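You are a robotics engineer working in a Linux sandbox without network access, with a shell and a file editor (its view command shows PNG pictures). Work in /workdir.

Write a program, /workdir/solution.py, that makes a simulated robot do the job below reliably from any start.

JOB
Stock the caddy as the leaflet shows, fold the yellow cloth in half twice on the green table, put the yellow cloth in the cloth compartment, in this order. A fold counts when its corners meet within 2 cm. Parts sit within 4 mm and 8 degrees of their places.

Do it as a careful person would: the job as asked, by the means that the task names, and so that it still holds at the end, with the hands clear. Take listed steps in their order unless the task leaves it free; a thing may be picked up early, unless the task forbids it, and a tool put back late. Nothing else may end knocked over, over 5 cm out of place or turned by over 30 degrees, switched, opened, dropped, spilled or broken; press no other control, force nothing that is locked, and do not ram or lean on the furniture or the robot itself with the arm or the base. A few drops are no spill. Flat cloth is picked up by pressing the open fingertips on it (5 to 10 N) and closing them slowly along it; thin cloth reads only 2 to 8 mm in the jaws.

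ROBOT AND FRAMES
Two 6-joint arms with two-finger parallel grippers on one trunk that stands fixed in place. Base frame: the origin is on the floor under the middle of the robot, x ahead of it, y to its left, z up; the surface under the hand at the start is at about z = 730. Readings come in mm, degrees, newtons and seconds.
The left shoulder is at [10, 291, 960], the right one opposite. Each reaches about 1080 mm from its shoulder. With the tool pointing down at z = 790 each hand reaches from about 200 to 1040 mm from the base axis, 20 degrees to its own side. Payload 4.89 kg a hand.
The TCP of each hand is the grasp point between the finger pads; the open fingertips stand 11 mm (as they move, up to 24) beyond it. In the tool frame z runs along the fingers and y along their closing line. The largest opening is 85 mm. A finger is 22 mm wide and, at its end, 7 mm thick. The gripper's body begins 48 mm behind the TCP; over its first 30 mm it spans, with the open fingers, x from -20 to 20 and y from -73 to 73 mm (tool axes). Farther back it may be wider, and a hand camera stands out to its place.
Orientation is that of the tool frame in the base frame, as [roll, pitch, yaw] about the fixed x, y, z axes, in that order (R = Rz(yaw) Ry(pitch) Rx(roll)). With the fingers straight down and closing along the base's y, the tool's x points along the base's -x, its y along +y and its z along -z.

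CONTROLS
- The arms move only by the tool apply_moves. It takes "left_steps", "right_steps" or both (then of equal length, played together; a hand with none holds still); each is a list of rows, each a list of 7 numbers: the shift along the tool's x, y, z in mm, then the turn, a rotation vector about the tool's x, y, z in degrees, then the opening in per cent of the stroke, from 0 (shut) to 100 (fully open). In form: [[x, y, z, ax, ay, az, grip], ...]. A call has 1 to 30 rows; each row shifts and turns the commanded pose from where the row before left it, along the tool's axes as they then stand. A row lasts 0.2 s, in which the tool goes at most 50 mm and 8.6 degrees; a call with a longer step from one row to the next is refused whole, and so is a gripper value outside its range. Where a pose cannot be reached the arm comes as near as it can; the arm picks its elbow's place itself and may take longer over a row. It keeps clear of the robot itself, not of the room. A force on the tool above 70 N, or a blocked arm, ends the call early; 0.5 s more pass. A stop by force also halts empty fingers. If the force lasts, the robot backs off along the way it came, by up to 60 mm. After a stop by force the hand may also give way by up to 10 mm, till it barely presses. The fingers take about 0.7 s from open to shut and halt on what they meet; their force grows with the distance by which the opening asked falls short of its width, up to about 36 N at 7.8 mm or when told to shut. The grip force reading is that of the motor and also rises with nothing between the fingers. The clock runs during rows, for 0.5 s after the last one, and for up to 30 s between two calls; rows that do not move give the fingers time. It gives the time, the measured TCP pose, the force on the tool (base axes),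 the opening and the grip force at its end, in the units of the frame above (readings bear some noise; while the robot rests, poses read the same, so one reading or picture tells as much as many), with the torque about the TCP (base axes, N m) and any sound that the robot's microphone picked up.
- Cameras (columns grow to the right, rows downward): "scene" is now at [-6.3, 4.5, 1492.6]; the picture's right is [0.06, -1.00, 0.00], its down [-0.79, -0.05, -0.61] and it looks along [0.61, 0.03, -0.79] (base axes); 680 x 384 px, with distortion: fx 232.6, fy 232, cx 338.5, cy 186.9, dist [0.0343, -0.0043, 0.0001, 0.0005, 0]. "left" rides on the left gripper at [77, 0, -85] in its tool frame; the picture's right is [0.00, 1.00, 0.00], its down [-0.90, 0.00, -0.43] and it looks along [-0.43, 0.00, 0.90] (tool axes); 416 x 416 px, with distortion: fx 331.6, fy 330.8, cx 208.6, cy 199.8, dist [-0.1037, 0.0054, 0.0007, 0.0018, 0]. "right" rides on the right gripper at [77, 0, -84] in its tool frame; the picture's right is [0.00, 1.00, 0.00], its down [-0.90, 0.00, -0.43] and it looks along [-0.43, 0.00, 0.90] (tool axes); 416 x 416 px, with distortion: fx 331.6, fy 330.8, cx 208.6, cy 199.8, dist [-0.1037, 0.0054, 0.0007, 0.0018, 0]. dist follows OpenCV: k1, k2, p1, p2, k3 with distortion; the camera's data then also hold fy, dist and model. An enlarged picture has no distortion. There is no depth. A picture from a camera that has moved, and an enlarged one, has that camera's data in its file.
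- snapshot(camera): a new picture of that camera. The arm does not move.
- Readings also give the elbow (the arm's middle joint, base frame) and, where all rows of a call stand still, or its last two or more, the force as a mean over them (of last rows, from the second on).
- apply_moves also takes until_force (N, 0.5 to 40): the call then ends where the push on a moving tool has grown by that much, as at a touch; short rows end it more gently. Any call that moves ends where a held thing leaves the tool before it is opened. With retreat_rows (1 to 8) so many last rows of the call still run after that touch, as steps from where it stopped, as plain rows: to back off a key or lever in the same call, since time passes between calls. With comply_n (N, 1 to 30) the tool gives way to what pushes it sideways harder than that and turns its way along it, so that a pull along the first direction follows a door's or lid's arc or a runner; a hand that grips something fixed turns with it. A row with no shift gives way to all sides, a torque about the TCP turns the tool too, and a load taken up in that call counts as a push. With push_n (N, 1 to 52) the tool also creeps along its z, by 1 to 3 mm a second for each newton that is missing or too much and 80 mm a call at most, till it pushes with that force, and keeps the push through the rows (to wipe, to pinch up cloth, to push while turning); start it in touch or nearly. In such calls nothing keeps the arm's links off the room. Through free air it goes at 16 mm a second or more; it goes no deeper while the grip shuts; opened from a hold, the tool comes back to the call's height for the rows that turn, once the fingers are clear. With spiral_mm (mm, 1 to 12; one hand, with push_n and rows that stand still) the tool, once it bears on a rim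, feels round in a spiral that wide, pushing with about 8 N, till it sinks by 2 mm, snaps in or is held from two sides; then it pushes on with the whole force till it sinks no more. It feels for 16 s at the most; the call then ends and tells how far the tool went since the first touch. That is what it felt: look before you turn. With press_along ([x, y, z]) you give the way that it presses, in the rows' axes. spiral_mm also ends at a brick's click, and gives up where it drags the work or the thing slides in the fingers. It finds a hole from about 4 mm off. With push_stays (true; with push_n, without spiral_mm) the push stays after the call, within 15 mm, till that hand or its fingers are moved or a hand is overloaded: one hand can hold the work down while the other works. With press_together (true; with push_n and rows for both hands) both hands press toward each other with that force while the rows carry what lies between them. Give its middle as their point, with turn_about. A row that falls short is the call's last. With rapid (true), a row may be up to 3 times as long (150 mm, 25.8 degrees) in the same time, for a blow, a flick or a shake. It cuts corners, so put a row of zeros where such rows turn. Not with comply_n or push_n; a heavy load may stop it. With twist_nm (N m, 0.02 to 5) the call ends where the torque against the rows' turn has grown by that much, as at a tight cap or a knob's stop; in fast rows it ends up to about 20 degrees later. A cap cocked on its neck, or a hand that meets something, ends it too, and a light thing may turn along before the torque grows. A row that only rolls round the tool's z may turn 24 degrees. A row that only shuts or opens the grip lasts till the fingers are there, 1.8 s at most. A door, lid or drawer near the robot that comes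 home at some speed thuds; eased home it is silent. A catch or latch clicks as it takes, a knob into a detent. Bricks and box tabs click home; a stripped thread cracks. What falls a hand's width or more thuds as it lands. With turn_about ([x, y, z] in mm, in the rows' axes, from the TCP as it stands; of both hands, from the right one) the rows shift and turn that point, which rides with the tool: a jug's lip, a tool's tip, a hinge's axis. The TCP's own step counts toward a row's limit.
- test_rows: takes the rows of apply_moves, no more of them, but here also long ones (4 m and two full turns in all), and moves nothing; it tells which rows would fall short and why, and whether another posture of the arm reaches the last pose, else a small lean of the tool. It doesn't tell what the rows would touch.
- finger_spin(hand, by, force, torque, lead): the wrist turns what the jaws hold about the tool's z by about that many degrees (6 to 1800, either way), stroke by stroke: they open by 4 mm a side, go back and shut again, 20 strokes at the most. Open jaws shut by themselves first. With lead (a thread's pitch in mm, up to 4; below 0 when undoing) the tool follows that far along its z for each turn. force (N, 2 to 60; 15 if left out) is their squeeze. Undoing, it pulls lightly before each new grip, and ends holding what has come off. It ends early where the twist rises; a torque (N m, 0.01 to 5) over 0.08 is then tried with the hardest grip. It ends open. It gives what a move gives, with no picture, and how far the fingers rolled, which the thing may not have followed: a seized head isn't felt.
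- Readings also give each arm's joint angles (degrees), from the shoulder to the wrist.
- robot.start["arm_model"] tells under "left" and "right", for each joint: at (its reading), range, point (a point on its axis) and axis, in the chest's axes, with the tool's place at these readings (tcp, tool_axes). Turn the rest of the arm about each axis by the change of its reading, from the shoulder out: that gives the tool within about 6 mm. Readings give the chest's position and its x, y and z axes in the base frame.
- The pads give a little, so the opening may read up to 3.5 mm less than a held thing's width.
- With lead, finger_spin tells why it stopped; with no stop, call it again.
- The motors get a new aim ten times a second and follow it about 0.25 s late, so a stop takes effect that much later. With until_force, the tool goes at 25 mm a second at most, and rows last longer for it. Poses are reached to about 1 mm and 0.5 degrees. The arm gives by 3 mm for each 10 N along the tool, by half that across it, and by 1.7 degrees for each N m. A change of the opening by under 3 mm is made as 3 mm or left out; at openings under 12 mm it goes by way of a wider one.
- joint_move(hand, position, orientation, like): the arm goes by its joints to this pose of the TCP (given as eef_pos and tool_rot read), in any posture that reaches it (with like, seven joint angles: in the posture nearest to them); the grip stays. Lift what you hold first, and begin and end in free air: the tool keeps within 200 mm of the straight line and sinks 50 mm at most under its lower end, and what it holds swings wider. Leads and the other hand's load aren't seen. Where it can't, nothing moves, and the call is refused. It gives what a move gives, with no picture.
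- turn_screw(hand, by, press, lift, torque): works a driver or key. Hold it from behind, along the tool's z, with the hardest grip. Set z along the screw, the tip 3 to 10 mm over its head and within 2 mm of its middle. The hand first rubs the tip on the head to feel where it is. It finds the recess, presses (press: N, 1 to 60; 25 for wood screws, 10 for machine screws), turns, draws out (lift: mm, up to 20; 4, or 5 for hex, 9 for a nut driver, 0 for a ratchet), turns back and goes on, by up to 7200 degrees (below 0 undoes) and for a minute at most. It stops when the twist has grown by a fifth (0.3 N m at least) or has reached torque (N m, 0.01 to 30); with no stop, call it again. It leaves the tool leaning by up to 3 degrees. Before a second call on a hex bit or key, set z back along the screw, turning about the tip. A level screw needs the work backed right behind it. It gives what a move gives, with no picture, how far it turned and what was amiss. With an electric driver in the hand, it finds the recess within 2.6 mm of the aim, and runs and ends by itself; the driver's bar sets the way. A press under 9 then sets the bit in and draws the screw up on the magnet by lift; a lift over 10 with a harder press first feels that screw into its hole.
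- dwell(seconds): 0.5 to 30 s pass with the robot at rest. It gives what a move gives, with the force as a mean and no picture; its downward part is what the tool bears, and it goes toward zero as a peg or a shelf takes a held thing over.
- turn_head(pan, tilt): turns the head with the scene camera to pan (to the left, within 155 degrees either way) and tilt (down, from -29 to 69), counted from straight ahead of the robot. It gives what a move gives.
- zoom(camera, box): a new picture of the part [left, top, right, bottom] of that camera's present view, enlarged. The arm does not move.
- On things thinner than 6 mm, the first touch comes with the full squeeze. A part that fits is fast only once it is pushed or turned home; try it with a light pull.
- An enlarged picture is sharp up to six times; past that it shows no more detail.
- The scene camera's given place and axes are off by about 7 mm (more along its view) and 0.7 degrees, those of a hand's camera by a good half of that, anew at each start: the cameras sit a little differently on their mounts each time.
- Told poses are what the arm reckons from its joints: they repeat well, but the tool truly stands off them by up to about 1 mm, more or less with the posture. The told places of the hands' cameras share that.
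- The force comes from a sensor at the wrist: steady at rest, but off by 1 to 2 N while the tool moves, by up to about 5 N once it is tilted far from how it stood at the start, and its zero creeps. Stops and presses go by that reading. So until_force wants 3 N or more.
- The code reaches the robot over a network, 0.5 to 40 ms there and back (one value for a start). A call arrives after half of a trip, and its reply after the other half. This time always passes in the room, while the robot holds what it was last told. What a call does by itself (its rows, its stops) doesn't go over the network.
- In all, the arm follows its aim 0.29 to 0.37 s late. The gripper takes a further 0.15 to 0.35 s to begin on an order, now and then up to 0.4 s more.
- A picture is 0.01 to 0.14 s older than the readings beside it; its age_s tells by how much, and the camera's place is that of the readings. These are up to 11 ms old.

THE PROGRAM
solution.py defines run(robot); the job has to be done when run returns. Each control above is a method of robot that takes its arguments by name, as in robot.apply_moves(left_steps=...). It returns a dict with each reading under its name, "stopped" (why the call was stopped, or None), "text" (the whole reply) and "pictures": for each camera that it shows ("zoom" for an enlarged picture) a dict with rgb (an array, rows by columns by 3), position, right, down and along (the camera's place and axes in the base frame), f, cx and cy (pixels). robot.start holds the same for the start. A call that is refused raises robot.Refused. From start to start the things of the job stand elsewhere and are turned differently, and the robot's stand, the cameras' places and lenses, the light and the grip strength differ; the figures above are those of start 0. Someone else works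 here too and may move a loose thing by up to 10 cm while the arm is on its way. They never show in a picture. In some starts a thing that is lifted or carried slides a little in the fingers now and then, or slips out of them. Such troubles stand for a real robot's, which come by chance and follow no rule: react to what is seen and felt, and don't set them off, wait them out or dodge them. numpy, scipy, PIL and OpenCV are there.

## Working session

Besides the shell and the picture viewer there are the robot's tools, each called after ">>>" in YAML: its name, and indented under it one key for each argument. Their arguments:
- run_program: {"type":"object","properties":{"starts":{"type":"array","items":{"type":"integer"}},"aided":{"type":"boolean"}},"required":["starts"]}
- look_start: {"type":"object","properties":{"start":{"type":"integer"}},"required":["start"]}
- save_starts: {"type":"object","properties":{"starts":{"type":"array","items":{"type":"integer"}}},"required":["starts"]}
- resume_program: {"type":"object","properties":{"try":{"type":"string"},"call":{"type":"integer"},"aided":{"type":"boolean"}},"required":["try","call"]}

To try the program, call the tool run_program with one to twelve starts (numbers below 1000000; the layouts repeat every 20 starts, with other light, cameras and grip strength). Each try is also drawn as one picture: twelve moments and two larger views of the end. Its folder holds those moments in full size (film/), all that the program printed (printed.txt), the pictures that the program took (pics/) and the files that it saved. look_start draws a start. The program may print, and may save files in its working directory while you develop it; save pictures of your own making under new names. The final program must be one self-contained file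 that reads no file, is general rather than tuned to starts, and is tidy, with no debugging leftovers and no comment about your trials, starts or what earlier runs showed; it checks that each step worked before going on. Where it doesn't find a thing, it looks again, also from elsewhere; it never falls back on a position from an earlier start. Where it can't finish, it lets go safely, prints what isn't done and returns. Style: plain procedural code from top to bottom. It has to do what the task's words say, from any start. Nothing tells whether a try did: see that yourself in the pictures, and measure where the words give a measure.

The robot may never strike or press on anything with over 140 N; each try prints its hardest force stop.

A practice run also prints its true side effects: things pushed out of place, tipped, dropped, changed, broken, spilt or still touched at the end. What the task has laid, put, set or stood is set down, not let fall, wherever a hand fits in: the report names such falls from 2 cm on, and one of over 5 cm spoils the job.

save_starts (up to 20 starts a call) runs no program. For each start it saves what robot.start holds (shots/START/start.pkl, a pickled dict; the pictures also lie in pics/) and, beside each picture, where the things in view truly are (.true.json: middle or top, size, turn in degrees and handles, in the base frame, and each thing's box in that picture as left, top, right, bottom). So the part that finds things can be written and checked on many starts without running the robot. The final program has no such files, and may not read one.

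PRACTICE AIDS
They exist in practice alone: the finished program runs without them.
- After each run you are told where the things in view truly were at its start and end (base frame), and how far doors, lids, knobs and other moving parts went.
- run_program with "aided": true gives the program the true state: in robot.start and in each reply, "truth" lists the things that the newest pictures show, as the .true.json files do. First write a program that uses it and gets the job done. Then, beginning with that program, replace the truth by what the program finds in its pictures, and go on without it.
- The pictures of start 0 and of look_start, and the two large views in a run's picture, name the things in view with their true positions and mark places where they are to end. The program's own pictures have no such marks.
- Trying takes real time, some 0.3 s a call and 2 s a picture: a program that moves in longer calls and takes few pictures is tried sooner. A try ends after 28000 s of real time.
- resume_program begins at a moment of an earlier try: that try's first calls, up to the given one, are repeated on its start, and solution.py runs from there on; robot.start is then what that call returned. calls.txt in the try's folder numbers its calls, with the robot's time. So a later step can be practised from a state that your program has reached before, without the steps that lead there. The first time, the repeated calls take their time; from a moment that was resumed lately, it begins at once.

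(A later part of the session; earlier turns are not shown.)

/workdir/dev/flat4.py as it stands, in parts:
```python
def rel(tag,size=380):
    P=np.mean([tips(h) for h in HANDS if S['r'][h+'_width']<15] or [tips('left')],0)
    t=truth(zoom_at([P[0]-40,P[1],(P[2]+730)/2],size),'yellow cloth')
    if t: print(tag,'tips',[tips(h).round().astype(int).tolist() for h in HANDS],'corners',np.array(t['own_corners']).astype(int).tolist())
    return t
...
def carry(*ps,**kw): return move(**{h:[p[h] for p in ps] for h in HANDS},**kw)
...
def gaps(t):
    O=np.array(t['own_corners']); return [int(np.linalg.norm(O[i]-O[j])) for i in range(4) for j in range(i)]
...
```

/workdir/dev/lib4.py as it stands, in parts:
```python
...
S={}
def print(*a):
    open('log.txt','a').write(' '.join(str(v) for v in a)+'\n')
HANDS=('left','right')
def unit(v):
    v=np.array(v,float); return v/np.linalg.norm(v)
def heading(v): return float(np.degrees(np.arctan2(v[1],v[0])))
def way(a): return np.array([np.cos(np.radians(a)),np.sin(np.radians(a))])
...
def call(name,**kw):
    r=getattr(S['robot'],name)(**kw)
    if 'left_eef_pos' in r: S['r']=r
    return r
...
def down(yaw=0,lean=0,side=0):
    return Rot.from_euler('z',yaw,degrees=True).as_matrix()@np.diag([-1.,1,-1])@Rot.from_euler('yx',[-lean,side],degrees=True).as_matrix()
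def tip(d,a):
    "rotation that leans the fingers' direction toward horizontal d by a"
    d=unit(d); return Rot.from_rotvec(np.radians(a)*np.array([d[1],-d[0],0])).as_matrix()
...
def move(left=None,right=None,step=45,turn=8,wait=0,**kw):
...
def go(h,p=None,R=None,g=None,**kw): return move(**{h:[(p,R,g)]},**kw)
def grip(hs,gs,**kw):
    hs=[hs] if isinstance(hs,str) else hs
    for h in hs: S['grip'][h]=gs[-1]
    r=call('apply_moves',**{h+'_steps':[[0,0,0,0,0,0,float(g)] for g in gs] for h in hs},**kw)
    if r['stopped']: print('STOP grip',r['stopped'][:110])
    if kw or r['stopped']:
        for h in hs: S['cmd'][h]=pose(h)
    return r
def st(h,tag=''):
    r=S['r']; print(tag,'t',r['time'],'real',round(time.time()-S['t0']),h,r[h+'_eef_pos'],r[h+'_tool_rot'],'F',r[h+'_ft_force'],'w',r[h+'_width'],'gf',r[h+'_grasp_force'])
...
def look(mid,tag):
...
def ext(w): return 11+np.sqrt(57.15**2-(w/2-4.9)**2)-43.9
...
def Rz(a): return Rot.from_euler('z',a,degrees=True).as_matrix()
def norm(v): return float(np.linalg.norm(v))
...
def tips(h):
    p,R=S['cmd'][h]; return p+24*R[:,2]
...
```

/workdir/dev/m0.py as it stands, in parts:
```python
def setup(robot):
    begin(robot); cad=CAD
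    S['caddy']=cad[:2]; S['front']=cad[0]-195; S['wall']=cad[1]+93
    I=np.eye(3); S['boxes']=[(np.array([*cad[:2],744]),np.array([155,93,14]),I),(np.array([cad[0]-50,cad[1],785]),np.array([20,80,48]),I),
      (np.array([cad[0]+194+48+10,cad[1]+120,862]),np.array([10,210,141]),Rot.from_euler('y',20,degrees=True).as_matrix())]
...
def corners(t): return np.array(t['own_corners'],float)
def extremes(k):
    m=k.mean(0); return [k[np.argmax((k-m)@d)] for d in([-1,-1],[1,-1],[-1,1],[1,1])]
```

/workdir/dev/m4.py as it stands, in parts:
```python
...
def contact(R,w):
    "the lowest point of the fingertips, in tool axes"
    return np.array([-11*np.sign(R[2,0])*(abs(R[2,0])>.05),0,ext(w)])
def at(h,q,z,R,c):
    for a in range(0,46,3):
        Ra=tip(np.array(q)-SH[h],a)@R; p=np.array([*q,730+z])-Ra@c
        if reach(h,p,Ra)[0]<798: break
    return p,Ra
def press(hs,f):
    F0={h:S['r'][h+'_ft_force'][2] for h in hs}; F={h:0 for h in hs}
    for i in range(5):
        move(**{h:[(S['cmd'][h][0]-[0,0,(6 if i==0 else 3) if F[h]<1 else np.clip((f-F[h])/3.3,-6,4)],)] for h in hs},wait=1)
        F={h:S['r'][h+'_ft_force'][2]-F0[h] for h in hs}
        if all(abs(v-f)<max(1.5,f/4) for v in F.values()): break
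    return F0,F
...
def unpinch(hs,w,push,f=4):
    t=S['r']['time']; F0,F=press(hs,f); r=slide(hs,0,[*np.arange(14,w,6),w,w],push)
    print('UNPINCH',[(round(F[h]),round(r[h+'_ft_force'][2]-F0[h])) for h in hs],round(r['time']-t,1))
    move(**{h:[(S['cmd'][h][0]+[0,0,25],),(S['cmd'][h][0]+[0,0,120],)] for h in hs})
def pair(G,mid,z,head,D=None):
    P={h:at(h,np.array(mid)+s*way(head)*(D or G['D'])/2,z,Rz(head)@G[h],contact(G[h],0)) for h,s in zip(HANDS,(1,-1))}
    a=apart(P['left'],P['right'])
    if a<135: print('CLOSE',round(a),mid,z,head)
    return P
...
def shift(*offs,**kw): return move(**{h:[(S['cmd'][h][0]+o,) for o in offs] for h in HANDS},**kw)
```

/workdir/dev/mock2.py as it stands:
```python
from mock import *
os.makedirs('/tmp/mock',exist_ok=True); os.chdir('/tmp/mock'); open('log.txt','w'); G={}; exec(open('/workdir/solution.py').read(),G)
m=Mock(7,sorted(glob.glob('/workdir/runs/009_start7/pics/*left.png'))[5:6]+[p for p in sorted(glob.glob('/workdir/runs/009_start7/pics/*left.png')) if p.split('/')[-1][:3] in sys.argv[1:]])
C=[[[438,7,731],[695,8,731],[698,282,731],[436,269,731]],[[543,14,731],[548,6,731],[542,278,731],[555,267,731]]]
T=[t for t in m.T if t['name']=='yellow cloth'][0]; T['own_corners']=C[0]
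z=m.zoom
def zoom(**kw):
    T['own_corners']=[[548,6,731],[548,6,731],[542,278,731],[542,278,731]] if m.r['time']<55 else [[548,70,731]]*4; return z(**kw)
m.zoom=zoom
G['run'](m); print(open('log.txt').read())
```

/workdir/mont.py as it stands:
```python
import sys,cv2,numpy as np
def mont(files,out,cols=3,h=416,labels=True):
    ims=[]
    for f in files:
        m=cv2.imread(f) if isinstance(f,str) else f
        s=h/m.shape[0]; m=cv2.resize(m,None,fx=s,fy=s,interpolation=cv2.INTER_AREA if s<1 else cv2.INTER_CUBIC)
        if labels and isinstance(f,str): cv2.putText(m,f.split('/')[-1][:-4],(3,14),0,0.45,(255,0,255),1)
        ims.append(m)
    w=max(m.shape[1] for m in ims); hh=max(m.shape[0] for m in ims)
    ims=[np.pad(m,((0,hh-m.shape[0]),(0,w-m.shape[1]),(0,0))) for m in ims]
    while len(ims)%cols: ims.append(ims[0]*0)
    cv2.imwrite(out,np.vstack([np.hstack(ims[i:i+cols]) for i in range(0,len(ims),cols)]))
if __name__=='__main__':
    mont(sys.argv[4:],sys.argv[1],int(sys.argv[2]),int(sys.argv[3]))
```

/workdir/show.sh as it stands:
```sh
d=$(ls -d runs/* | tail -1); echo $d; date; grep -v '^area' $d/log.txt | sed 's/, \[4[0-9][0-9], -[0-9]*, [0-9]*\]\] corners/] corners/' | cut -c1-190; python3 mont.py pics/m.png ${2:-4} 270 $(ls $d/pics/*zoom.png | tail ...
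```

```bash
cd /workdir; bash show.sh 10
```

```text
runs/014_start7
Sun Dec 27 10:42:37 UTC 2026
flat cloth [568.0, 142.0, 734.0] [[438.0, 7.0, 731.0], [695.0, 8.0, 731.0], [698.0, 282.0, 736.0], [436.0, 269.0, 731.0]] 0.88 {'top_z': 747.0}
left reach [312. -39.] clear 51
right reach [484. -10.] clear 42
PINCH pinch1 l w0 44 F 5 0 z 755.8 w 2.1 2.1 gf 33.4 dt 5.3
PINCH pinch1 r w0 44 F 5 9 z 754.9 w 2.3 2.3 gf 33.8 dt 5.3
pinch1 tips [[456, 240, 743], [458, 37, 742]] corners [[438, 15, 747], [681, 8, 731], [685, 284, 734], [449, 245, 765]]
before1 tips [[568, 273, 785], [568, 63, 785]] corners [[549, 42, 792], [535, 45, 734], [535, 318, 731], [561, 278, 810]]
held1 tips [[555, 287, 737], [555, 76, 737]] corners [[536, 56, 744], [535, 45, 733], [533, 318, 731], [548, 291, 760]]
UNPINCH [(4, 3), (4, 4)] 5.1
fold1 cloth [596.0, 181.0, 734.0] [[535.0, 48.0, 732.0], [535.0, 44.0, 731.0], [531.0, 317.0, 732.0], [539.0, 305.0, 752.0]] 0.48 {'top_z': 754.0}
FOLD1 [4, 269, 273, 257, 261, 24]
left reach [671. -18.] clear 49
right reach [489. -16.] clear 28
PINCH pinch2 l w0 40 F 8 6 z 758.0 w 2.8 2.8 gf 13.3 dt 5.7
PINCH pinch2 r w0 40 F 6 9 z 757.8 w 2.3 2.3 gf 33.9 dt 5.7
pinch2 tips [[622, 75, 747], [571, 73, 746]] corners [[547, 43, 739], [559, 35, 731], [534, 303, 732], [541, 291, 751]]
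CLOSE 122 [597.02760149  66.772103  ] 110 2.8155566842112285
CLOSE 122 [558.  23.] 262 0
CLOSE 122 [558.  48.] 238 0
CLOSE 122 [558. 113.] 195 0
CLOSE 119 [558. 223.] 110 0
CLOSE 116 [558. 273.] 90 0
CLOSE 119 [558. 223.] 85 0
CLOSE 122 [558. 173.] 55 0
before2 tips [[583, 180, 790], [533, 180, 790]] corners [[508, 152, 784], [604, 242, 738], [561, 104, 733], [456, 188, 731]]
CLOSE 121 [569.57372594 190.796     ] 28 0
CLOSE 122 [569.57372594 165.796     ] 7 0
held2 tips [[595, 173, 742], [544, 173, 742]] corners [[520, 145, 736], [607, 239, 737], [561, 103, 734], [456, 190, 731]]
UNPINCH [(5, 2), (4, 2)] 4.7
fold2 cloth [561.0, 211.0, 737.0] [[517.0, 136.0, 731.0], [602.0, 239.0, 736.0], [545.0, 114.0, 734.0], [449.0, 203.0, 731.0]] 0.29 {'top_z': 760.0}
FOLD2 [133, 35, 137, 95, 157, 130]
left reach [577. -42.] clear 49
right reach [572.  19.] clear 47
OFF right 6.7 []
PINCH pinch3 l w0 42 F 10 12 z 758.0 w 7.6 3.7 gf 15.5 dt 6.8
PINCH pinch3 r w0 42 F 9 10 z 756.9 w 1.6 1.2 gf 6.4 dt 6.8
pinch3 tips [[599, 188, 746], [496, 221, 749]] corners [[540, 140, 731], [602, 246, 738], [553, 114, 732], [459, 223, 735]]
STOP stopped in row 17 (right hand): the held thing left the tool; the commanded pose is now the measured one
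hang3 tips [[690, 0, 985], [635, -94, 983]] corners [[678, 10, 907], [682, 17, 896], [629, -45, 764], [600, -105, 796]]
held3 tips [[712, -85, 751], [712, -195, 751]] corners [[652, -51, 743], [649, -30, 749], [611, -39, 731], [600, -60, 753]]
stow cloth [644.0, -61.0, 755.0] [[652.0, -51.0, 743.0], [649.0, -30.0, 751.0], [611.0, -39.0, 731.0], [600.0, -60.0, 753.0]] 0.24 {'top_z': 793.0}
STOW [22, 44, 43, 53, 57, 32]
```

View /workdir/pics/m.png

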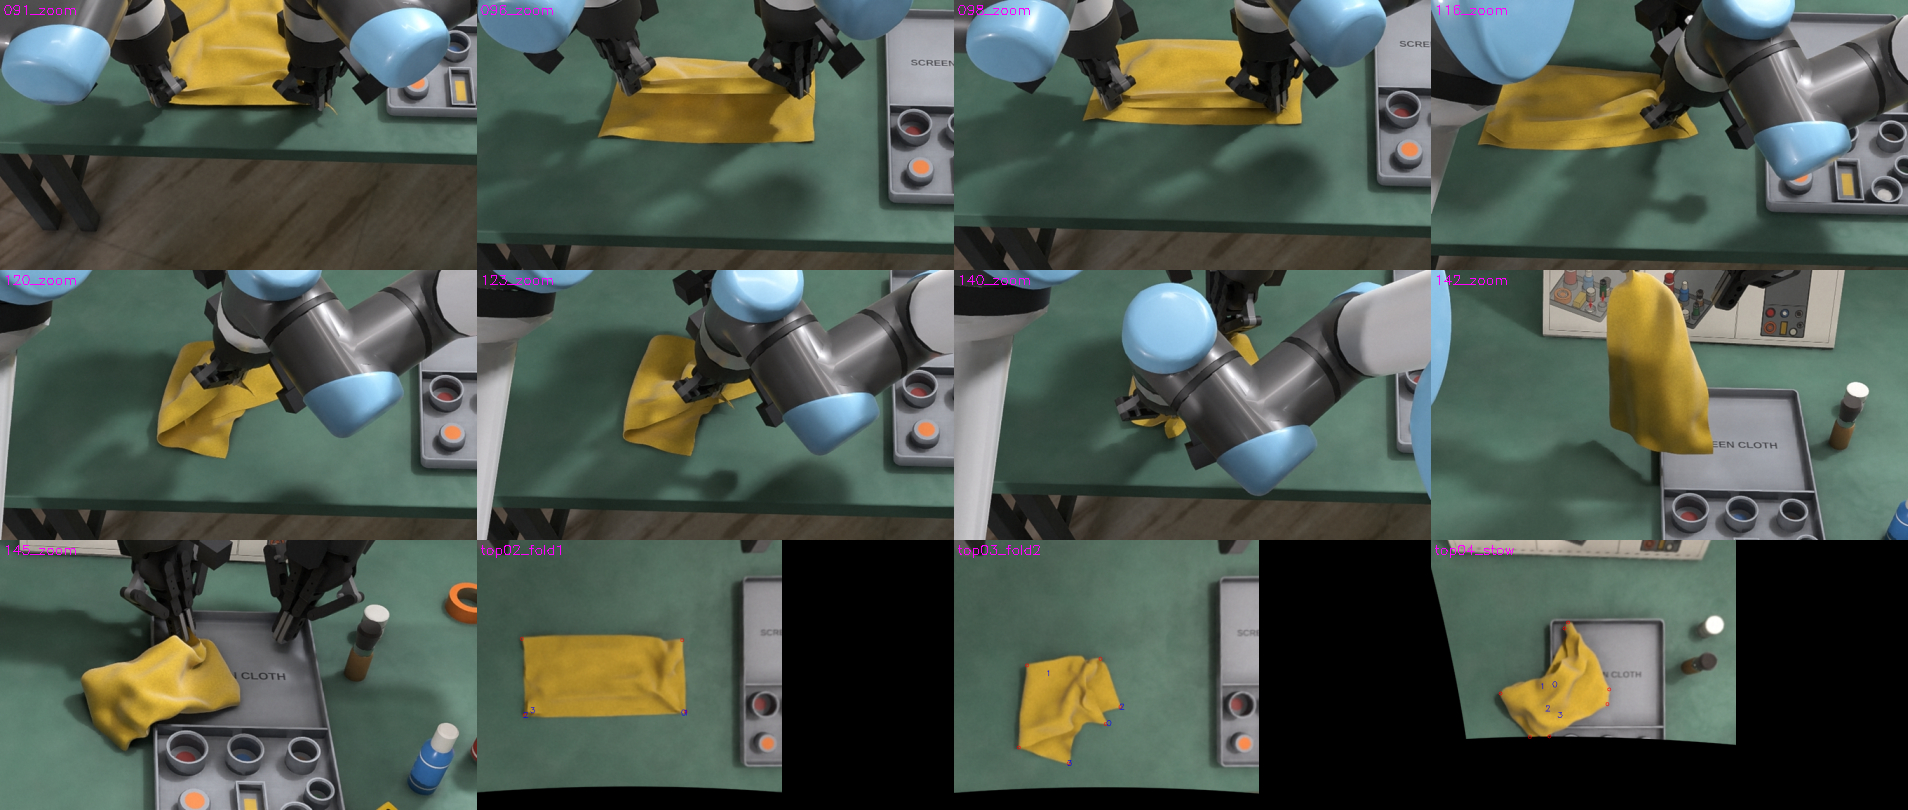

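```bash
cd /workdir; cat > dev/m5.py <<'E'
def tipzoom(h,tag):
    r=call('zoom',camera=h,box=[108,130,308,330]); cv2.imwrite(f'cam_{tag}_{h}.png',r['pictures']['zoom']['rgb'][...,::-1]); return r
def run(robot):
    setup(robot); W=[600,140]
    k,t=look(W,'fold1'); print('FOLD1',gaps(t)); b,_,a,_=extremes(k); print(a,b)
    g={}; sh={}
    for h,q,d in(('left',a,unit([1,-1])),('right',b,unit([1,1]))):
        dep,fw=PAR[h]; g[h]=(q+d*dep,down(heading(d))); sh[h]=d*fw
    w=W0
    move(**{h:[(*at(h,q,130,R,contact(R,w)),w/.85),at(h,q,50,R,contact(R,w)),at(h,q,6,R,contact(R,w))] for h,(q,R) in g.items()},wait=2)
    F0,F=press(HANDS,FF); print(F,[S['r'][h+'_eef_pos'] for h in HANDS])
    for h in HANDS: tipzoom(h,'a')
    ws=[w,*np.arange(w-5,11,-5),0,0]; n=len(ws)//2
    p={h:S['cmd'][h][0] for h in HANDS}
    for i,part in enumerate((ws[1:n+2],ws[n+2:])):
        r=move(**{h:[(p[h]+np.array([*sh[h],0])*(w-v)/w-S['cmd'][h][1][:,2]*(ext(v)-ext(w))*.9,None,v/.85) for v in part] for h in HANDS})
        for h in HANDS: st(h); tipzoom(h,'bc'[i])
    move(**{h:[(S['cmd'][h][0]+[10,-s*5,50],)] for h,s in zip(HANDS,(1,-1))},step=20)
    for h in HANDS: st(h); r=tipzoom(h,'d')
    rel('up',330)
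    shift([0,0,110]); rel('up2',330)
    for h in HANDS: st(h); r=tipzoom(h,'e')
E
cat dev/lib4.py dev/flat4.py dev/m0.py dev/m4.py dev/m5.py > solution.py; echo "PAR={'left':(24,0),'right':(24,15)}; W0=78; FF=7" >> solution.py
```

```text
(no output)
```

>>> resume_program:
  try: "runs/009_start7"
  call: 85
  aided: true

```text
start 7: the program ran to its end; ended at 155 s after 24 calls; force stops 0; side effects: screen cloth is still touched; picture: runs/015_start7/film.png
truly, at the start (base frame, mm): contact spray can middle [567.0, -401.0, 778.0], turned -62.0 degrees; screen cleaner middle [529.0, -324.0, 775.0], turned 109.0 degrees; dusting brush middle [681.0, -279.0, 768.0], turned 154.0 degrees; solder dispenser middle [510.0, -444.0, 761.0], turned 134.0 degrees; heat paste middle [743.0, -307.0, 749.0], turned 160.0 degrees; orange tape roll middle [792.0, -434.0, 739.0], turned -178.0 degrees; fuse pack middle [460.0, -281.0, 745.0], turned -52.0 degrees; yellow cloth middle [634.0, 149.0, 748.0], its own corners [[541.0, 184.0, 736.0], [581.0, 135.0, 731.0], [693.0, 65.0, 731.0], [655.0, 209.0, 741.0]], 24% lying open; green table top [748.0, 27.0, 730.0], turned -90.0 degrees; cloth compartment top [669.0, -140.0, 736.0], turned -90.0 degrees; grey caddy middle [603.0, -140.0, 744.0], turned -90.0 degrees
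truly, at the end (base frame, mm): contact spray can middle [567.0, -401.0, 778.0], turned -62.0 degrees; screen cleaner middle [529.0, -324.0, 775.0], turned 109.0 degrees; dusting brush middle [681.0, -279.0, 768.0], turned 154.0 degrees; solder dispenser middle [510.0, -444.0, 761.0], turned 134.0 degrees; heat paste middle [743.0, -307.0, 749.0], turned 160.0 degrees; orange tape roll middle [792.0, -434.0, 739.0], turned -178.0 degrees; fuse pack middle [460.0, -281.0, 745.0], turned -52.0 degrees; yellow cloth middle [608.0, 143.0, 870.0], its own corners [[573.0, 25.0, 889.0], [579.0, 30.0, 887.0], [559.0, 264.0, 887.0], [570.0, 253.0, 891.0]], 26% lying open; green table top [748.0, 27.0, 730.0], turned -90.0 degrees; cloth compartment top [669.0, -140.0, 736.0], turned -90.0 degrees; grey caddy middle [603.0, -140.0, 744.0], turned -90.0 degrees; leaflet middle [966.0, -95.0, 863.0], turned -92.0 degrees; blue drive module middle [548.0, 670.0, 741.0], turned -90.0 degrees
```

```bash
cd /workdir; cat > show2.sh <<'E'
d=$(ls -d runs/* | tail -1); echo $d; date; grep -v '^area' $d/log.txt | cut -c1-190; python3 mont.py pics/m.png ${1:-6} 300 $(ls $d/cam*left* 2>/dev/null) $(ls $d/top* | tail -1) $(ls $d/cam*right* 2>/dev/null) $(ls $d/top* | head -1)
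E
bash show2.sh
```

```text
runs/015_start7
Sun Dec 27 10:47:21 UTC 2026
fold1 cloth [604.0, 143.0, 735.0] [[543.0, 14.0, 731.0], [548.0, 6.0, 732.0], [542.0, 278.0, 731.0], [555.0, 267.0, 734.0]] 0.46 {'top_z': 756.0}
FOLD1 [9, 264, 272, 253, 261, 17]
[541. 278.] [550.   6.]
{'left': 7.5, 'right': 6.6000000000000005} [[559.0, 261.2, 743.5], [565.6, 23.6, 743.2]]
 t 149.4 real 36 left [558.0, 260.6, 753.5] [180.0, 0.0, 134.9] F [-2.3, 0.1, 9.2] w 32.9 gf 1.7
 t 149.4 real 37 right [571.2, 28.8, 753.1] [-180.0, -0.1, -134.8] F [-4.9, -4.3, 10.8] w 33.1 gf 2.1
 t 151.9 real 53 left [558.0, 260.6, 754.5] [-180.0, 0.1, 134.9] F [-0.8, 0.3, 10.6] w 3.2 gf 4.0
 t 151.9 real 55 right [576.9, 34.2, 754.0] [-180.0, -0.1, -134.7] F [-3.5, -3.3, 10.3] w 2.3 gf 34.3
 t 153.2 real 66 left [568.2, 256.0, 801.3] [-180.0, 0.0, 134.9] F [-0.7, -0.1, -1.3] w 3.2 gf 3.9
 t 153.2 real 67 right [587.1, 38.6, 799.9] [-180.0, -0.1, -134.7] F [-0.2, -0.1, -0.8] w 2.3 gf 33.8
up tips [[568, 256, 777], [588, 39, 776]] corners [[573, 25, 778], [579, 30, 776], [559, 264, 777], [571, 253, 782]]
up2 tips [[568, 256, 887], [588, 39, 886]] corners [[573, 25, 889], [579, 30, 887], [559, 264, 887], [571, 253, 891]]
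 t 154.5 real 76 left [567.9, 256.1, 910.8] [-180.0, 0.0, 134.9] F [-0.2, 0.6, -1.1] w 3.2 gf 3.9
 t 154.5 real 77 right [587.1, 38.7, 910.3] [-180.0, -0.2, -134.7] F [-0.2, 0.0, -0.1] w 2.3 gf 33.6
```

View /workdir/pics/m.png

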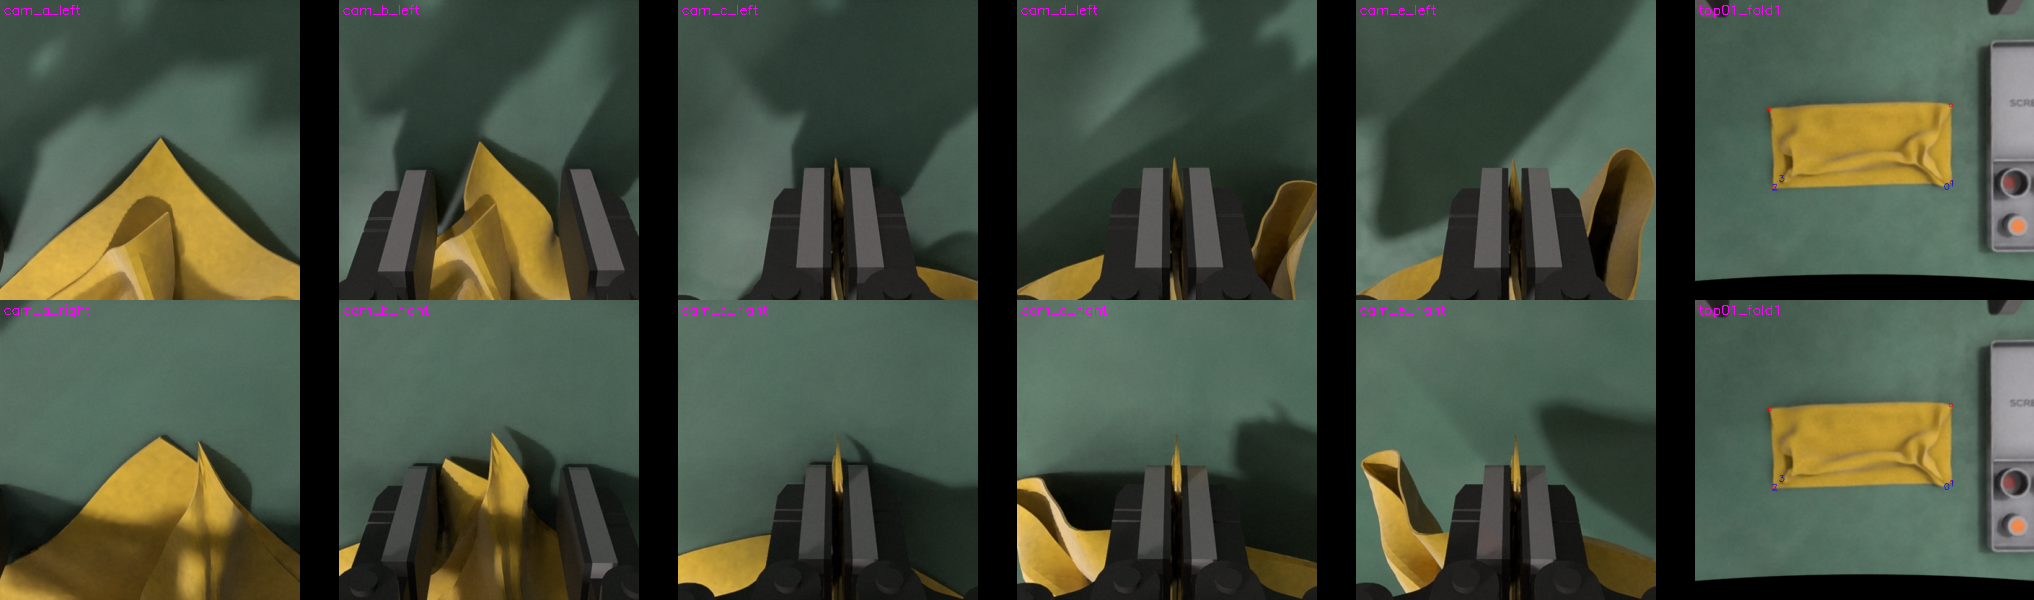

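```bash
cd /workdir; cat > dev/m6.py <<'E'
def tipzoom(h,tag):
    r=call('zoom',camera=h,box=[108,130,308,330]); cv2.imwrite(f'cam_{tag}_{h}.png',r['pictures']['zoom']['rgb'][...,::-1]); return r
def slide(hs,w0,widths,shift):
    p={h:S['cmd'][h][0] for h in hs}; e=widths[-1]
    return move(**{h:[(p[h]+np.array([*shift[h],0])*(w-w0)/(e-w0)-S['cmd'][h][1][:,2]*(ext(w)-ext(w0))*.9,None,w/.85) for w in widths] for h in hs})
def plow(g,w,fw,tag,f=6):
    "g: hand -> (contact point, d, R)"
    move(**{h:[(*at(h,q,max(130,tips(h)[2]-880),R,contact(R,w)),w/.85),at(h,q,50,R,contact(R,w)),at(h,q,6,R,contact(R,w))] for h,(q,d,R) in g.items()},wait=2)
    t=S['r']['time']; F0,F=press(list(g),f)
    r=slide(list(g),w,[*np.arange(w-6,11,-6),0,0],{h:g[h][1]*fw for h in g})
    for h in g:
        print('PLOW',tag,h[0],'F',round(F[h]),round(r[h+'_ft_force'][2]-F0[h]),'z',r[h+'_eef_pos'][2],'w',r[h+'_width'],'gf',r[h+'_grasp_force'],'dt',round(r['time']-t,1))
        if r[h+'_grasp_force']<18: r2=grip(h,[3,0,0]); print('  reshut',r2[h+'_width'],r2[h+'_grasp_force'])
    move(**{h:[(S['cmd'][h][0]+[0,0,5],)] for h in g})
def take(a,b,inner,dep,w,fw,lean,flips,tag,both):
    v=unit(a-b); head=heading(v); u=inner*np.array([v[1],-v[0]]); e=(dep+fw)*.707; G={'D':norm(a-b)-2*e}; g={}
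    for h,q,s in(('right',b,-1),('left',a,1)):
        d=unit(u-s*v); R=tip(d,lean[h])@down(heading(d)+flips[h]); g[h]=(q+d*dep,d,R); G[h]=Rz(-head)@R
    if both: plow(g,w,fw,tag)
    else:
        for h in g: plow({h:g[h]},w,fw,tag)
    shift([0,0,30])
    for h in HANDS: r=tipzoom(h,tag)
    rel(tag,330)
    G.update(e=e,fw=fw,w=w,head=head,mid=(a+b)/2+u*e,inner=inner); return G
def hang_fold(G,start,head,tr,tag,both):
    u=way(head-90)*G['inner']; P=lambda s,z:pair(G,start+u*s,z,head)
    carry(pair(G,G['mid'],110,G['head']),P(0,262),wait=1)
    carry(P(25,238),P(90,195),P(200,110),P(250,90),step=28)
    carry(P(200,85),P(150,55),step=25,wait=1)
    t=rel('before'+tag,330); O=corners(t)[tr,:2]
    if tag=='1': b,a=O[np.argsort(O[:,1])]; head=heading(a-b); m=(a+b)/2+way(head-90)*G['inner']*G['e']*.85
    else: m=O.mean(0)+u*G['e']*.85+way(head)*(G['D']/2+G['e'])
    carry(pair(G,m+u*25,28,head),pair(G,m,8,head),step=20,wait=2)
    rel('held'+tag,330); v=way(head); u=way(head-90)*G['inner']; out={'left':unit(v-u)*G['fw'],'right':unit(-v-u)*G['fw']}
    if both: unpinch(HANDS,50,out)
    else:
        unpinch(['left'],50,out); go('left',S['cmd']['left'][0]+[40,100,0]); unpinch(['right'],50,out)
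def run(robot):
    setup(robot); W=[600,140]
    k,t=look(W,'flat'); O=corners(t); i=np.argsort(O[:,0]); b,a=O[i[:2]][np.argsort(O[i[:2],1])][:,:2]
    G=take(a,b,1,22,76,12,{'left':0,'right':0},{'left':0,'right':0},'pinch1',True); G['D']=272-2*G['e']-3
    hang_fold(G,np.array([S['front']+10,S['wall']+215]),90,i[2:],'1',True)
    k,t=look(W,'fold1'); print('FOLD1',gaps(t)); b,a,_,_=extremes(k)
    G=take(a,b,-1,22,76,12,{'left':22,'right':8},{'left':180,'right':0},'pinch2',False)
    hang_fold(G,np.array([S['front']+150,S['wall']+70]),0,np.argsort(corners(t)[:,1])[2:],'2',False)
    k,t=look(W,'fold2'); print('FOLD2',gaps(t)); b,a,_,_=extremes(k)
    G=take(a,b,-1,24,82,12,{'left':22,'right':8},{'left':180,'right':0},'pinch3',False)
    cx,cy=S['caddy']; P=lambda x,z:pair(G,(x,cy),z,90)
    carry(pair(G,G['mid'],250,G['head']),pair(G,(cx+66,cy+170),250,30),pair(G,(cx+66,cy+90),250,60),P(cx+66,250),P(cx+5,150),wait=1); rel('hang3',300)
    carry(P(cx+3,118),P(cx+25,95),P(cx+100,30),P(cx+116,16),step=20); rel('held3',300)
    move(**{h:[(None,None,30)] for h in HANDS},wait=2); shift([0,0,200])
    k,t=look([cx+66,cy+40],'stow'); print('STOW',gaps(t))
E
cat dev/lib4.py dev/flat4.py dev/m0.py dev/m4.py dev/m6.py > solution.py; sed -i "s/if a<135: print('CLOSE'/if a<112: print('CLOSE'/" solution.py; cd dev; python3 mock2.py 106 130 145 2>&1 | grep -i 'close\|reach\|error\|Trace\|line'
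```

```text
Traceback (most recent call last):
  File "/workdir/dev/mock2.py", line 10, in <module>
  File "<string>", line 522, in run
  File "<string>", line 503, in take
  File "<string>", line 482, in tipzoom
KeyError: 'zoom'
```

>>> resume_program:
  try: "runs/009_start7"
  call: 60
  aided: true

```text
start 7: the program ran to its end; ended at 244 s after 100 calls; force stops 0; side effects: none; picture: runs/016_start7/film.png
truly, at the start (base frame, mm): contact spray can middle [567.0, -401.0, 778.0], turned -62.0 degrees; screen cleaner middle [529.0, -324.0, 775.0], turned 109.0 degrees; dusting brush middle [681.0, -279.0, 768.0], turned 154.0 degrees; solder dispenser middle [510.0, -444.0, 761.0], turned 134.0 degrees; heat paste middle [743.0, -307.0, 749.0], turned 160.0 degrees; orange tape roll middle [792.0, -434.0, 739.0], turned -178.0 degrees; fuse pack middle [460.0, -281.0, 745.0], turned -52.0 degrees; yellow cloth middle [634.0, 149.0, 748.0], its own corners [[541.0, 184.0, 736.0], [581.0, 135.0, 731.0], [693.0, 65.0, 731.0], [655.0, 209.0, 741.0]], 24% lying open; green table top [748.0, 27.0, 730.0], turned -90.0 degrees; cloth compartment top [669.0, -140.0, 736.0], turned -90.0 degrees; grey caddy middle [603.0, -140.0, 744.0], turned -90.0 degrees
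truly, at the end (base frame, mm): contact spray can middle [567.0, -401.0, 778.0], turned -62.0 degrees; screen cleaner middle [529.0, -324.0, 775.0], turned 109.0 degrees; dusting brush middle [681.0, -279.0, 768.0], turned 154.0 degrees; solder dispenser middle [510.0, -444.0, 761.0], turned 134.0 degrees; heat paste middle [743.0, -307.0, 749.0], turned 160.0 degrees; orange tape roll middle [792.0, -434.0, 739.0], turned -178.0 degrees; fuse pack middle [460.0, -281.0, 745.0], turned -52.0 degrees; yellow cloth middle [599.0, 119.0, 739.0], its own corners [[555.0, 6.0, 734.0], [568.0, 26.0, 742.0], [504.0, 221.0, 734.0], [523.0, 207.0, 746.0]], 41% lying open; green table top [748.0, 27.0, 730.0], turned -90.0 degrees; cloth compartment top [669.0, -140.0, 736.0], turned -90.0 degrees; grey caddy middle [603.0, -140.0, 744.0], turned -90.0 degrees; leaflet middle [966.0, -95.0, 863.0], turned -92.0 degrees
```

```bash
cd /workdir; cat > show.sh <<'E'
d=$(ls -d runs/* | tail -1); echo $d; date; grep -v '^area' $d/log.txt | sed 's/, \[4[0-9][0-9], -[0-9]*, [0-9]*\]\] corners/] corners/' | cut -c1-190; python3 mont.py pics/m.png ${2:-5} 220 $(ls $d/pics/*zoom.png | tail -${1:-7}) $(ls $d/top* | tail -${3:-3})
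E
bash show.sh 17
```

```text
runs/016_start7
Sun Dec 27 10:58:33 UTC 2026
flat cloth [568.0, 142.0, 734.0] [[438.0, 7.0, 731.0], [695.0, 8.0, 731.0], [698.0, 282.0, 736.0], [436.0, 269.0, 731.0]] 0.88 {'top_z': 747.0}
PLOW pinch1 r F 6 10 z 754.1 w 2.1 gf 33.6 dt 6.1
PLOW pinch1 l F 5 7 z 754.2 w 2.3 gf 9.4 dt 6.1
  reshut 2.1 34.0
pinch1 tips [[460, 245, 763], [462, 31, 761]] corners [[447, 16, 763], [695, 10, 731], [688, 284, 736], [457, 248, 787]]
before1 tips [[568, 278, 785], [568, 58, 785]] corners [[554, 43, 788], [548, 44, 734], [530, 314, 731], [565, 280, 809]]
held1 tips [[552, 291, 738], [567, 70, 738]] corners [[553, 55, 741], [548, 45, 732], [523, 316, 731], [549, 293, 763]]
OFF left 6.4 []
UNPINCH [(3, 8), (3, 5)] 6.9
OFF left 6.4 []
fold1 cloth [595.0, 186.0, 736.0] [[550.0, 55.0, 732.0], [546.0, 42.0, 732.0], [517.0, 316.0, 734.0], [534.0, 300.0, 750.0]] 0.49 {'top_z': 762.0}
FOLD1 [13, 263, 275, 246, 258, 28]
PLOW pinch2 r F 5 6 z 755.2 w 2.8 gf 12.2 dt 5.6
  reshut 3.2 4.8
OFF left 58.3 []
OFF left 7.1 []
OFF left 6.0 []
PLOW pinch2 l F -4 -12 z 812.7 w 0.0 gf 27.2 dt 8.0
pinch2 tips [[634, 89, 827], [574, 80, 763]] corners [[563, 60, 790], [564, 64, 768], [507, 294, 734], [526, 280, 748]]
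CLOSE 78 [603.85632159  77.17816237] 110 9.926245506651705
CLOSE 76 [558.  23.] 262 0
OFF left 178.4 []
OFF right 230.9 []
CLOSE 74 [558.  48.] 238 0
CLOSE 72 [558. 113.] 195 0
CLOSE 69 [558. 223.] 110 0
CLOSE 67 [558. 273.] 90 0
OFF left 206.5 []
OFF right 210.0 []
CLOSE 69 [558. 223.] 85 0
CLOSE 70 [558. 173.] 55 0
STOP stopped in row 2 (left hand): the arm was blocked (arm near the other arm); the commanded pose is now the meas
before2 tips [[619, 82, 868], [567, 78, 802]] corners [[555, 60, 829], [556, 63, 807], [506, 282, 735], [524, 266, 748]]
CLOSE 64 [575.91182151 319.4323    ] 28 0
CLOSE 66 [575.91182151 294.4323    ] 8 0
OFF left 240.5 ['stops so far: 1']
OFF right 216.9 ['stops so far: 1']
held2 tips [[619, 93, 862], [565, 94, 798]] corners [[553, 76, 825], [555, 80, 803], [506, 282, 734], [523, 266, 748]]
OFF left 6.0 ['stops so far: 1']
OFF left 8.9 ['stops so far: 1']
UNPINCH [(0, 0)] 6.2
UNPINCH [(0, 0)] 7.3
fold2 cloth [586.0, 164.0, 739.0] [[566.0, 36.0, 734.0], [546.0, 66.0, 734.0], [506.0, 282.0, 734.0], [522.0, 266.0, 747.0]] 0.42 {'top_z': 778.0}
FOLD2 [36, 253, 219, 234, 201, 26]
PLOW pinch3 r F 6 9 z 756.0 w 3.2 gf 12.3 dt 8.4
  reshut 2.8 34.3
OFF left 313.2 ['stops so far: 1']
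OFF left 9.0 ['stops so far: 1']
OFF left 9.0 ['stops so far: 1']
PLOW pinch3 l F 0 0 z 1070.4 w 0.0 gf 26.4 dt 7.9
pinch3 tips [[603, 115, 1083], [587, 77, 762]] corners [[579, 41, 770], [576, 60, 773], [498, 249, 735], [518, 237, 748]]
CLOSE 28 [586.00845213  68.95773936] 250 11.309932474020213
CLOSE 46 (669, 30) 250 30
CLOSE 46 (669, -50) 250 60
CLOSE 46 (669, -140) 250 90
CLOSE 46 (608, -140) 150 90
OFF left 300.1 ['stops so far: 1']
OFF right 227.6 ['stops so far: 1']
hang3 tips [[599, 108, 1063], [587, 78, 807]] corners [[579, 41, 814], [576, 60, 817], [502, 233, 734], [520, 219, 745]]
CLOSE 46 (606, -140) 118 90
CLOSE 46 (628, -140) 95 90
CLOSE 46 (703, -140) 30 90
CLOSE 46 (719, -140) 16 90
OFF left 407.3 ['stops so far: 1']
OFF right 247.1 ['stops so far: 1']
held3 tips [[599, 104, 1061], [588, 66, 810]] corners [[583, 28, 817], [578, 47, 820], [504, 221, 734], [522, 207, 745]]
REACH left [ 606.  102. 1284.] 835 0
OFF left 21.5 ['stops so far: 1']
OFF right 20.7 ['stops so far: 1']
REACH left [ 604.  103. 1262.] 817 0
REACH left [ 604.  103. 1262.] 817 0
stow cloth [599.0, 119.0, 739.0] [[555.0, 6.0, 734.0], [568.0, 26.0, 742.0], [504.0, 221.0, 734.0], [523.0, 207.0, 746.0]] 0.41 {'top_z': 774.0}
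STOW [25, 220, 205, 203, 186, 26]
```

View /workdir/pics/m.png

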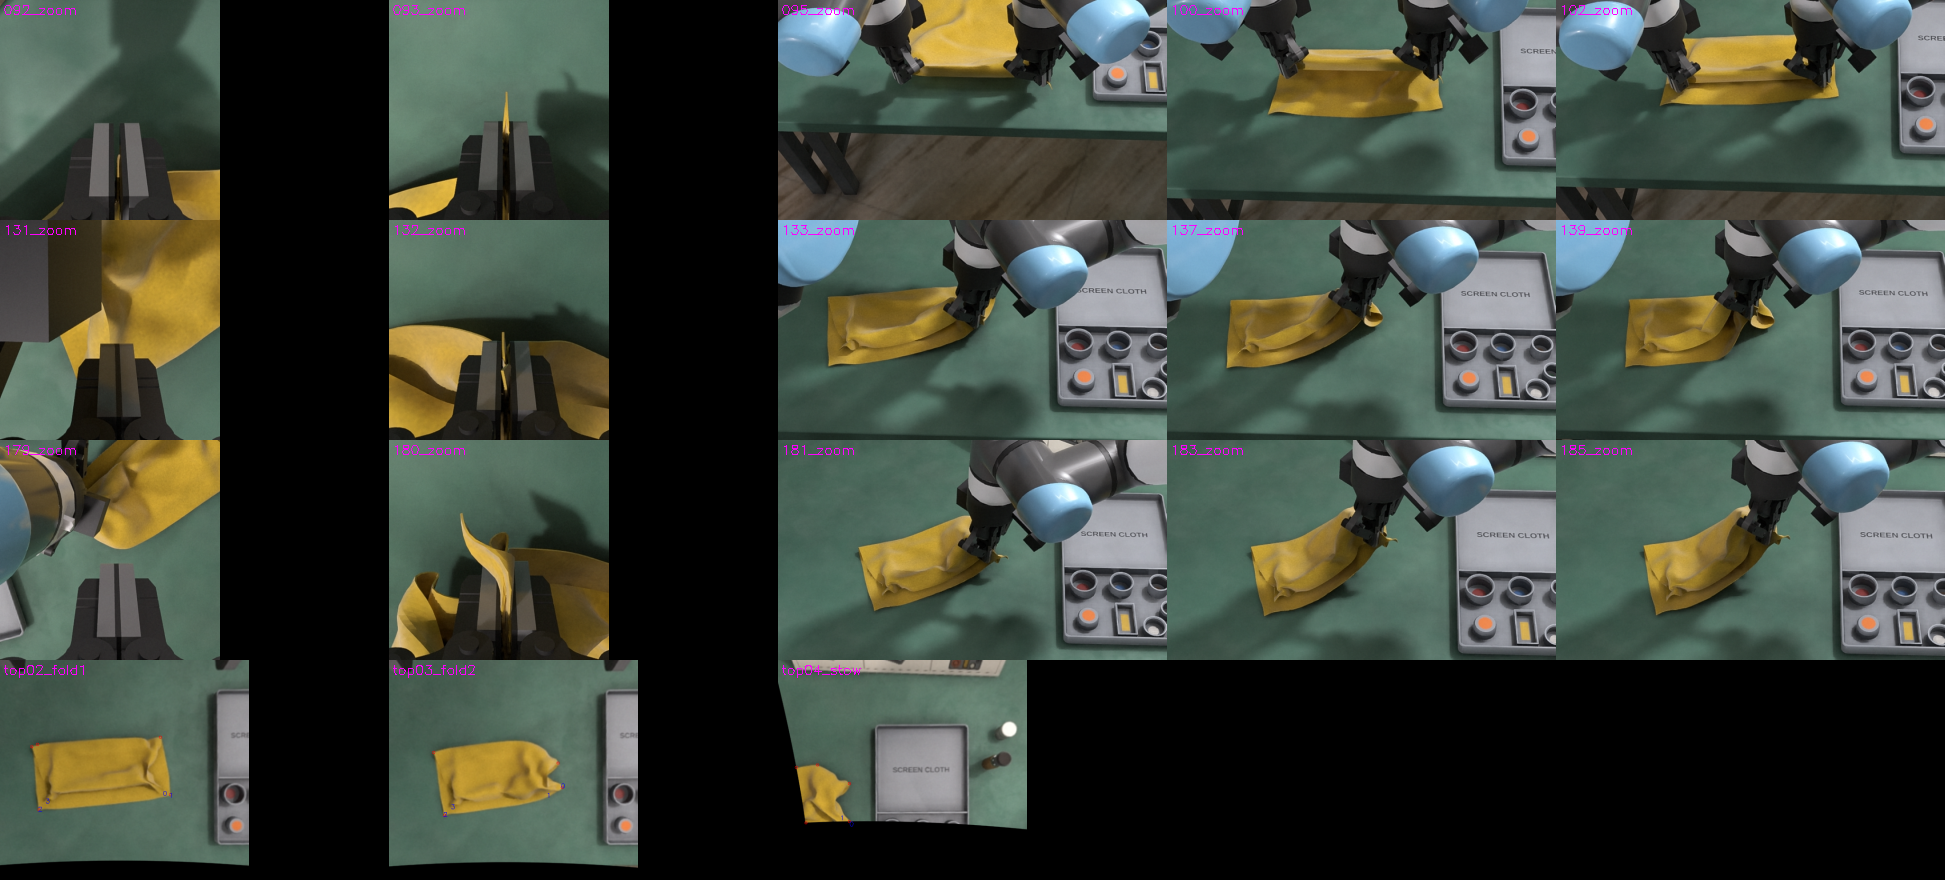

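```bash
cd /workdir; cat > dev/m7.py <<'E'
def tipzoom(h,tag):
    r=call('zoom',camera=h,box=[58,60,358,360]); return r
def slide(hs,w0,widths,shift):
    p={h:S['cmd'][h][0] for h in hs}; e=widths[-1]
    return move(**{h:[(p[h]+np.array([*shift[h],0])*(w-w0)/(e-w0)-S['cmd'][h][1][:,2]*(ext(w)-ext(w0))*.85,None,w/.85) for w in widths] for h in hs})
def ridge(g,w,tag,f=6,high=130):
    "g: hand -> (contact point, R)"
    move(**{h:[(*at(h,q,high,R,contact(R,w)),w/.85),at(h,q,45,R,contact(R,w)),at(h,q,6,R,contact(R,w))] for h,(q,R) in g.items()},wait=2)
    t=S['r']['time']; F0,F=press(list(g),f)
    r=slide(list(g),w,[*np.arange(w-5,11,-5),0,0],{h:(0,0) for h in g})
    for h in g:
        print('RIDGE',tag,h[0],'F',round(F[h]),round(r[h+'_ft_force'][2]-F0[h]),'z',r[h+'_eef_pos'][2],'w',r[h+'_width'],'gf',r[h+'_grasp_force'],'dt',round(r['time']-t,1))
def lay(P,start,u,L,tag,lean=40):
    "P(xy,z,tilt matrix) -> poses"
    T=lambda a:tip(-u,a)
    go_=lambda *ps,**kw:move(**{h:[p[h] for p in ps] for h in ps[0]},**kw)
    go_(P(start,L+25,T(0)),wait=2); rel('hang'+tag,330)
    go_(P(start,L-3,T(0)),P(start+u*45,L-22,T(0)),P(start+u*(L+10),38,T(lean*.6)),P(start+u*(L+45),12,T(lean)),step=18,wait=1)
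    rel('held'+tag,330); hs=list(P(start,0,T(0)))
    move(**{h:[(S['cmd'][h][0]+[0,0,4],None,16),(None,),(None,),(S['cmd'][h][0]+[*(u*36),18],),(S['cmd'][h][0]+[*(u*50),120],)] for h in hs},step=20)
def run(robot):
    setup(robot); W=[600,140]
    k,t=look(W,'flat'); O=corners(t)[:,:2]; a,b=(O[2]+O[3])/2,(O[0]+O[1])/2; v=unit(a-b); head=heading(v)
    ridge({'left':(a-v*16,down(head-180)),'right':(b+v*16,down(head))},44,'1'); D=norm(a-b)-32
    shift([0,0,60]); rel('up1',330)
    P=lambda q,z,T:{h:at(h,q+[0,s*D/2],z,T@down(-90*s),contact(down(),0)) for h,s in zip(HANDS,(1,-1))}
    carry(P((a+b)/2,150,np.eye(3)))
    lay(P,np.array([S['front']+45,S['wall']+200]),np.array([1.,0]),114,'1')
    k,t=look(W,'fold1'); print('FOLD1',gaps(t)); nr,fr,nl,fl=extremes(k); a,b=(fr+fl)/2,(nr+nl)/2
    v=unit(nl+fl-nr-fr); u=np.array([v[1],-v[0]]); R=down(heading(u)); wd=(a-b)@u; print(nr,fr,nl,fl)
    ridge({'left':(b+u*(wd-14),R)},64,'2a'); tipzoom('left',''); rel('2a',330)
    move(left=[(None,None,35),(None,),(S['cmd']['left'][0]+[0,0,50],)])
    ridge({'left':(b+u*42,R)},56,'2b',high=50); tipzoom('left',''); rel('2b',330)
    go('left',S['cmd']['left'][0]+[0,0,60]); rel('up2',330)
    P=lambda q,z,T:{'left':at('left',q,z,T@down(),contact(down(),0))}
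    go('left',*P(b+u*42,150,np.eye(3))['left'])
    lay(P,np.array([S['front']+120,S['wall']+120]),np.array([0,1.]),110,'2')
    k,t=look(W,'fold2'); print('FOLD2',gaps(t))
E
cat dev/lib4.py dev/flat4.py dev/m0.py dev/m4.py dev/m7.py > solution.py; cd dev; python3 mock2.py 106 130 145 2>&1 | grep -i 'close\|reach\|error\|Trace\|line'
```

```text
REACH right [677.  35. 880.] 825 -73
```

>>> resume_program:
  try: "runs/009_start7"
  call: 60
  aided: true

```text
start 7: the program ran to its end; ended at 175 s after 42 calls; force stops 0; side effects: none; picture: runs/017_start7/film.png
truly, at the start (base frame, mm): contact spray can middle [567.0, -401.0, 778.0], turned -62.0 degrees; screen cleaner middle [529.0, -324.0, 775.0], turned 109.0 degrees; dusting brush middle [681.0, -279.0, 768.0], turned 154.0 degrees; solder dispenser middle [510.0, -444.0, 761.0], turned 134.0 degrees; heat paste middle [743.0, -307.0, 749.0], turned 160.0 degrees; orange tape roll middle [792.0, -434.0, 739.0], turned -178.0 degrees; fuse pack middle [460.0, -281.0, 745.0], turned -52.0 degrees; yellow cloth middle [634.0, 149.0, 748.0], its own corners [[541.0, 184.0, 736.0], [581.0, 135.0, 731.0], [693.0, 65.0, 731.0], [655.0, 209.0, 741.0]], 24% lying open; green table top [748.0, 27.0, 730.0], turned -90.0 degrees; cloth compartment top [669.0, -140.0, 736.0], turned -90.0 degrees; grey caddy middle [603.0, -140.0, 744.0], turned -90.0 degrees
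truly, at the end (base frame, mm): contact spray can middle [567.0, -401.0, 778.0], turned -62.0 degrees; screen cleaner middle [529.0, -324.0, 775.0], turned 109.0 degrees; dusting brush middle [681.0, -279.0, 768.0], turned 154.0 degrees; solder dispenser middle [510.0, -444.0, 761.0], turned 134.0 degrees; heat paste middle [743.0, -307.0, 749.0], turned 160.0 degrees; orange tape roll middle [792.0, -434.0, 739.0], turned -178.0 degrees; fuse pack middle [460.0, -281.0, 745.0], turned -52.0 degrees; yellow cloth middle [537.0, 161.0, 746.0], its own corners [[474.0, 117.0, 732.0], [532.0, 49.0, 732.0], [563.0, 239.0, 731.0], [491.0, 127.0, 738.0]], 23% lying open; green table top [748.0, 27.0, 730.0], turned -90.0 degrees; cloth compartment top [669.0, -140.0, 736.0], turned -90.0 degrees; grey caddy middle [603.0, -140.0, 744.0], turned -90.0 degrees
```

```bash
cd /workdir; bash show.sh 10 4
```

```text
runs/017_start7
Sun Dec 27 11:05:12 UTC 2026
flat cloth [568.0, 142.0, 734.0] [[438.0, 7.0, 731.0], [695.0, 8.0, 731.0], [698.0, 282.0, 736.0], [436.0, 269.0, 731.0]] 0.88 {'top_z': 747.0}
RIDGE 1 l F 7 7 z 755.7 w 9.2 gf 29.6 dt 8.0
RIDGE 1 r F 7 7 z 755.6 w 10.3 gf 29.3 dt 8.0
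up1 tips [[567, 260, 788], [567, 23, 788]] corners [[465, 2, 731], [658, 9, 731], [658, 284, 734], [466, 274, 731]]
hang1 tips [[453, 271, 869], [453, 35, 869]] corners [[439, 10, 749], [450, 21, 760], [444, 296, 759], [435, 284, 748]]
held1 tips [[612, 271, 742], [612, 35, 742]] corners [[499, 9, 731], [511, 18, 731], [501, 295, 731], [495, 283, 736]]
REACH right [677.  35. 880.] 825 -73
OFF right 18.3 []
fold1 cloth [561.0, 152.0, 734.0] [[499.0, 9.0, 731.0], [511.0, 17.0, 731.0], [503.0, 295.0, 731.0], [496.0, 283.0, 736.0]] 0.49 {'top_z': 755.0}
FOLD1 [14, 286, 278, 274, 266, 14]
[500.  10.] [632.  21.] [502. 295.] [624. 294.]
RIDGE 2a l F 6 7 z 755.7 w 2.3 gf 33.6 dt 4.7
2a tips [[614, 154, 729]] corners [[522, 13, 731], [532, 24, 731], [527, 288, 731], [519, 279, 736]]
RIDGE 2b l F 7 7 z 755.8 w 8.7 gf 27.5 dt 6.9
2b tips [[543, 153, 729]] corners [[501, 38, 731], [515, 44, 731], [511, 265, 731], [504, 253, 737]]
up2 tips [[543, 153, 789]] corners [[481, 70, 731], [515, 44, 734], [510, 265, 731], [491, 220, 733]]
hang2 tips [[528, 73, 865]] corners [[476, 62, 754], [522, 45, 734], [557, 221, 731], [489, 85, 766]]
held2 tips [[528, 228, 742]] corners [[475, 118, 733], [532, 49, 732], [563, 239, 731], [491, 128, 739]]
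fold2 cloth [537.0, 161.0, 746.0] [[474.0, 117.0, 732.0], [532.0, 49.0, 732.0], [563.0, 239.0, 731.0], [491.0, 127.0, 738.0]] 0.23 {'top_z': 783.0}
FOLD2 [89, 151, 192, 20, 88, 133]
```

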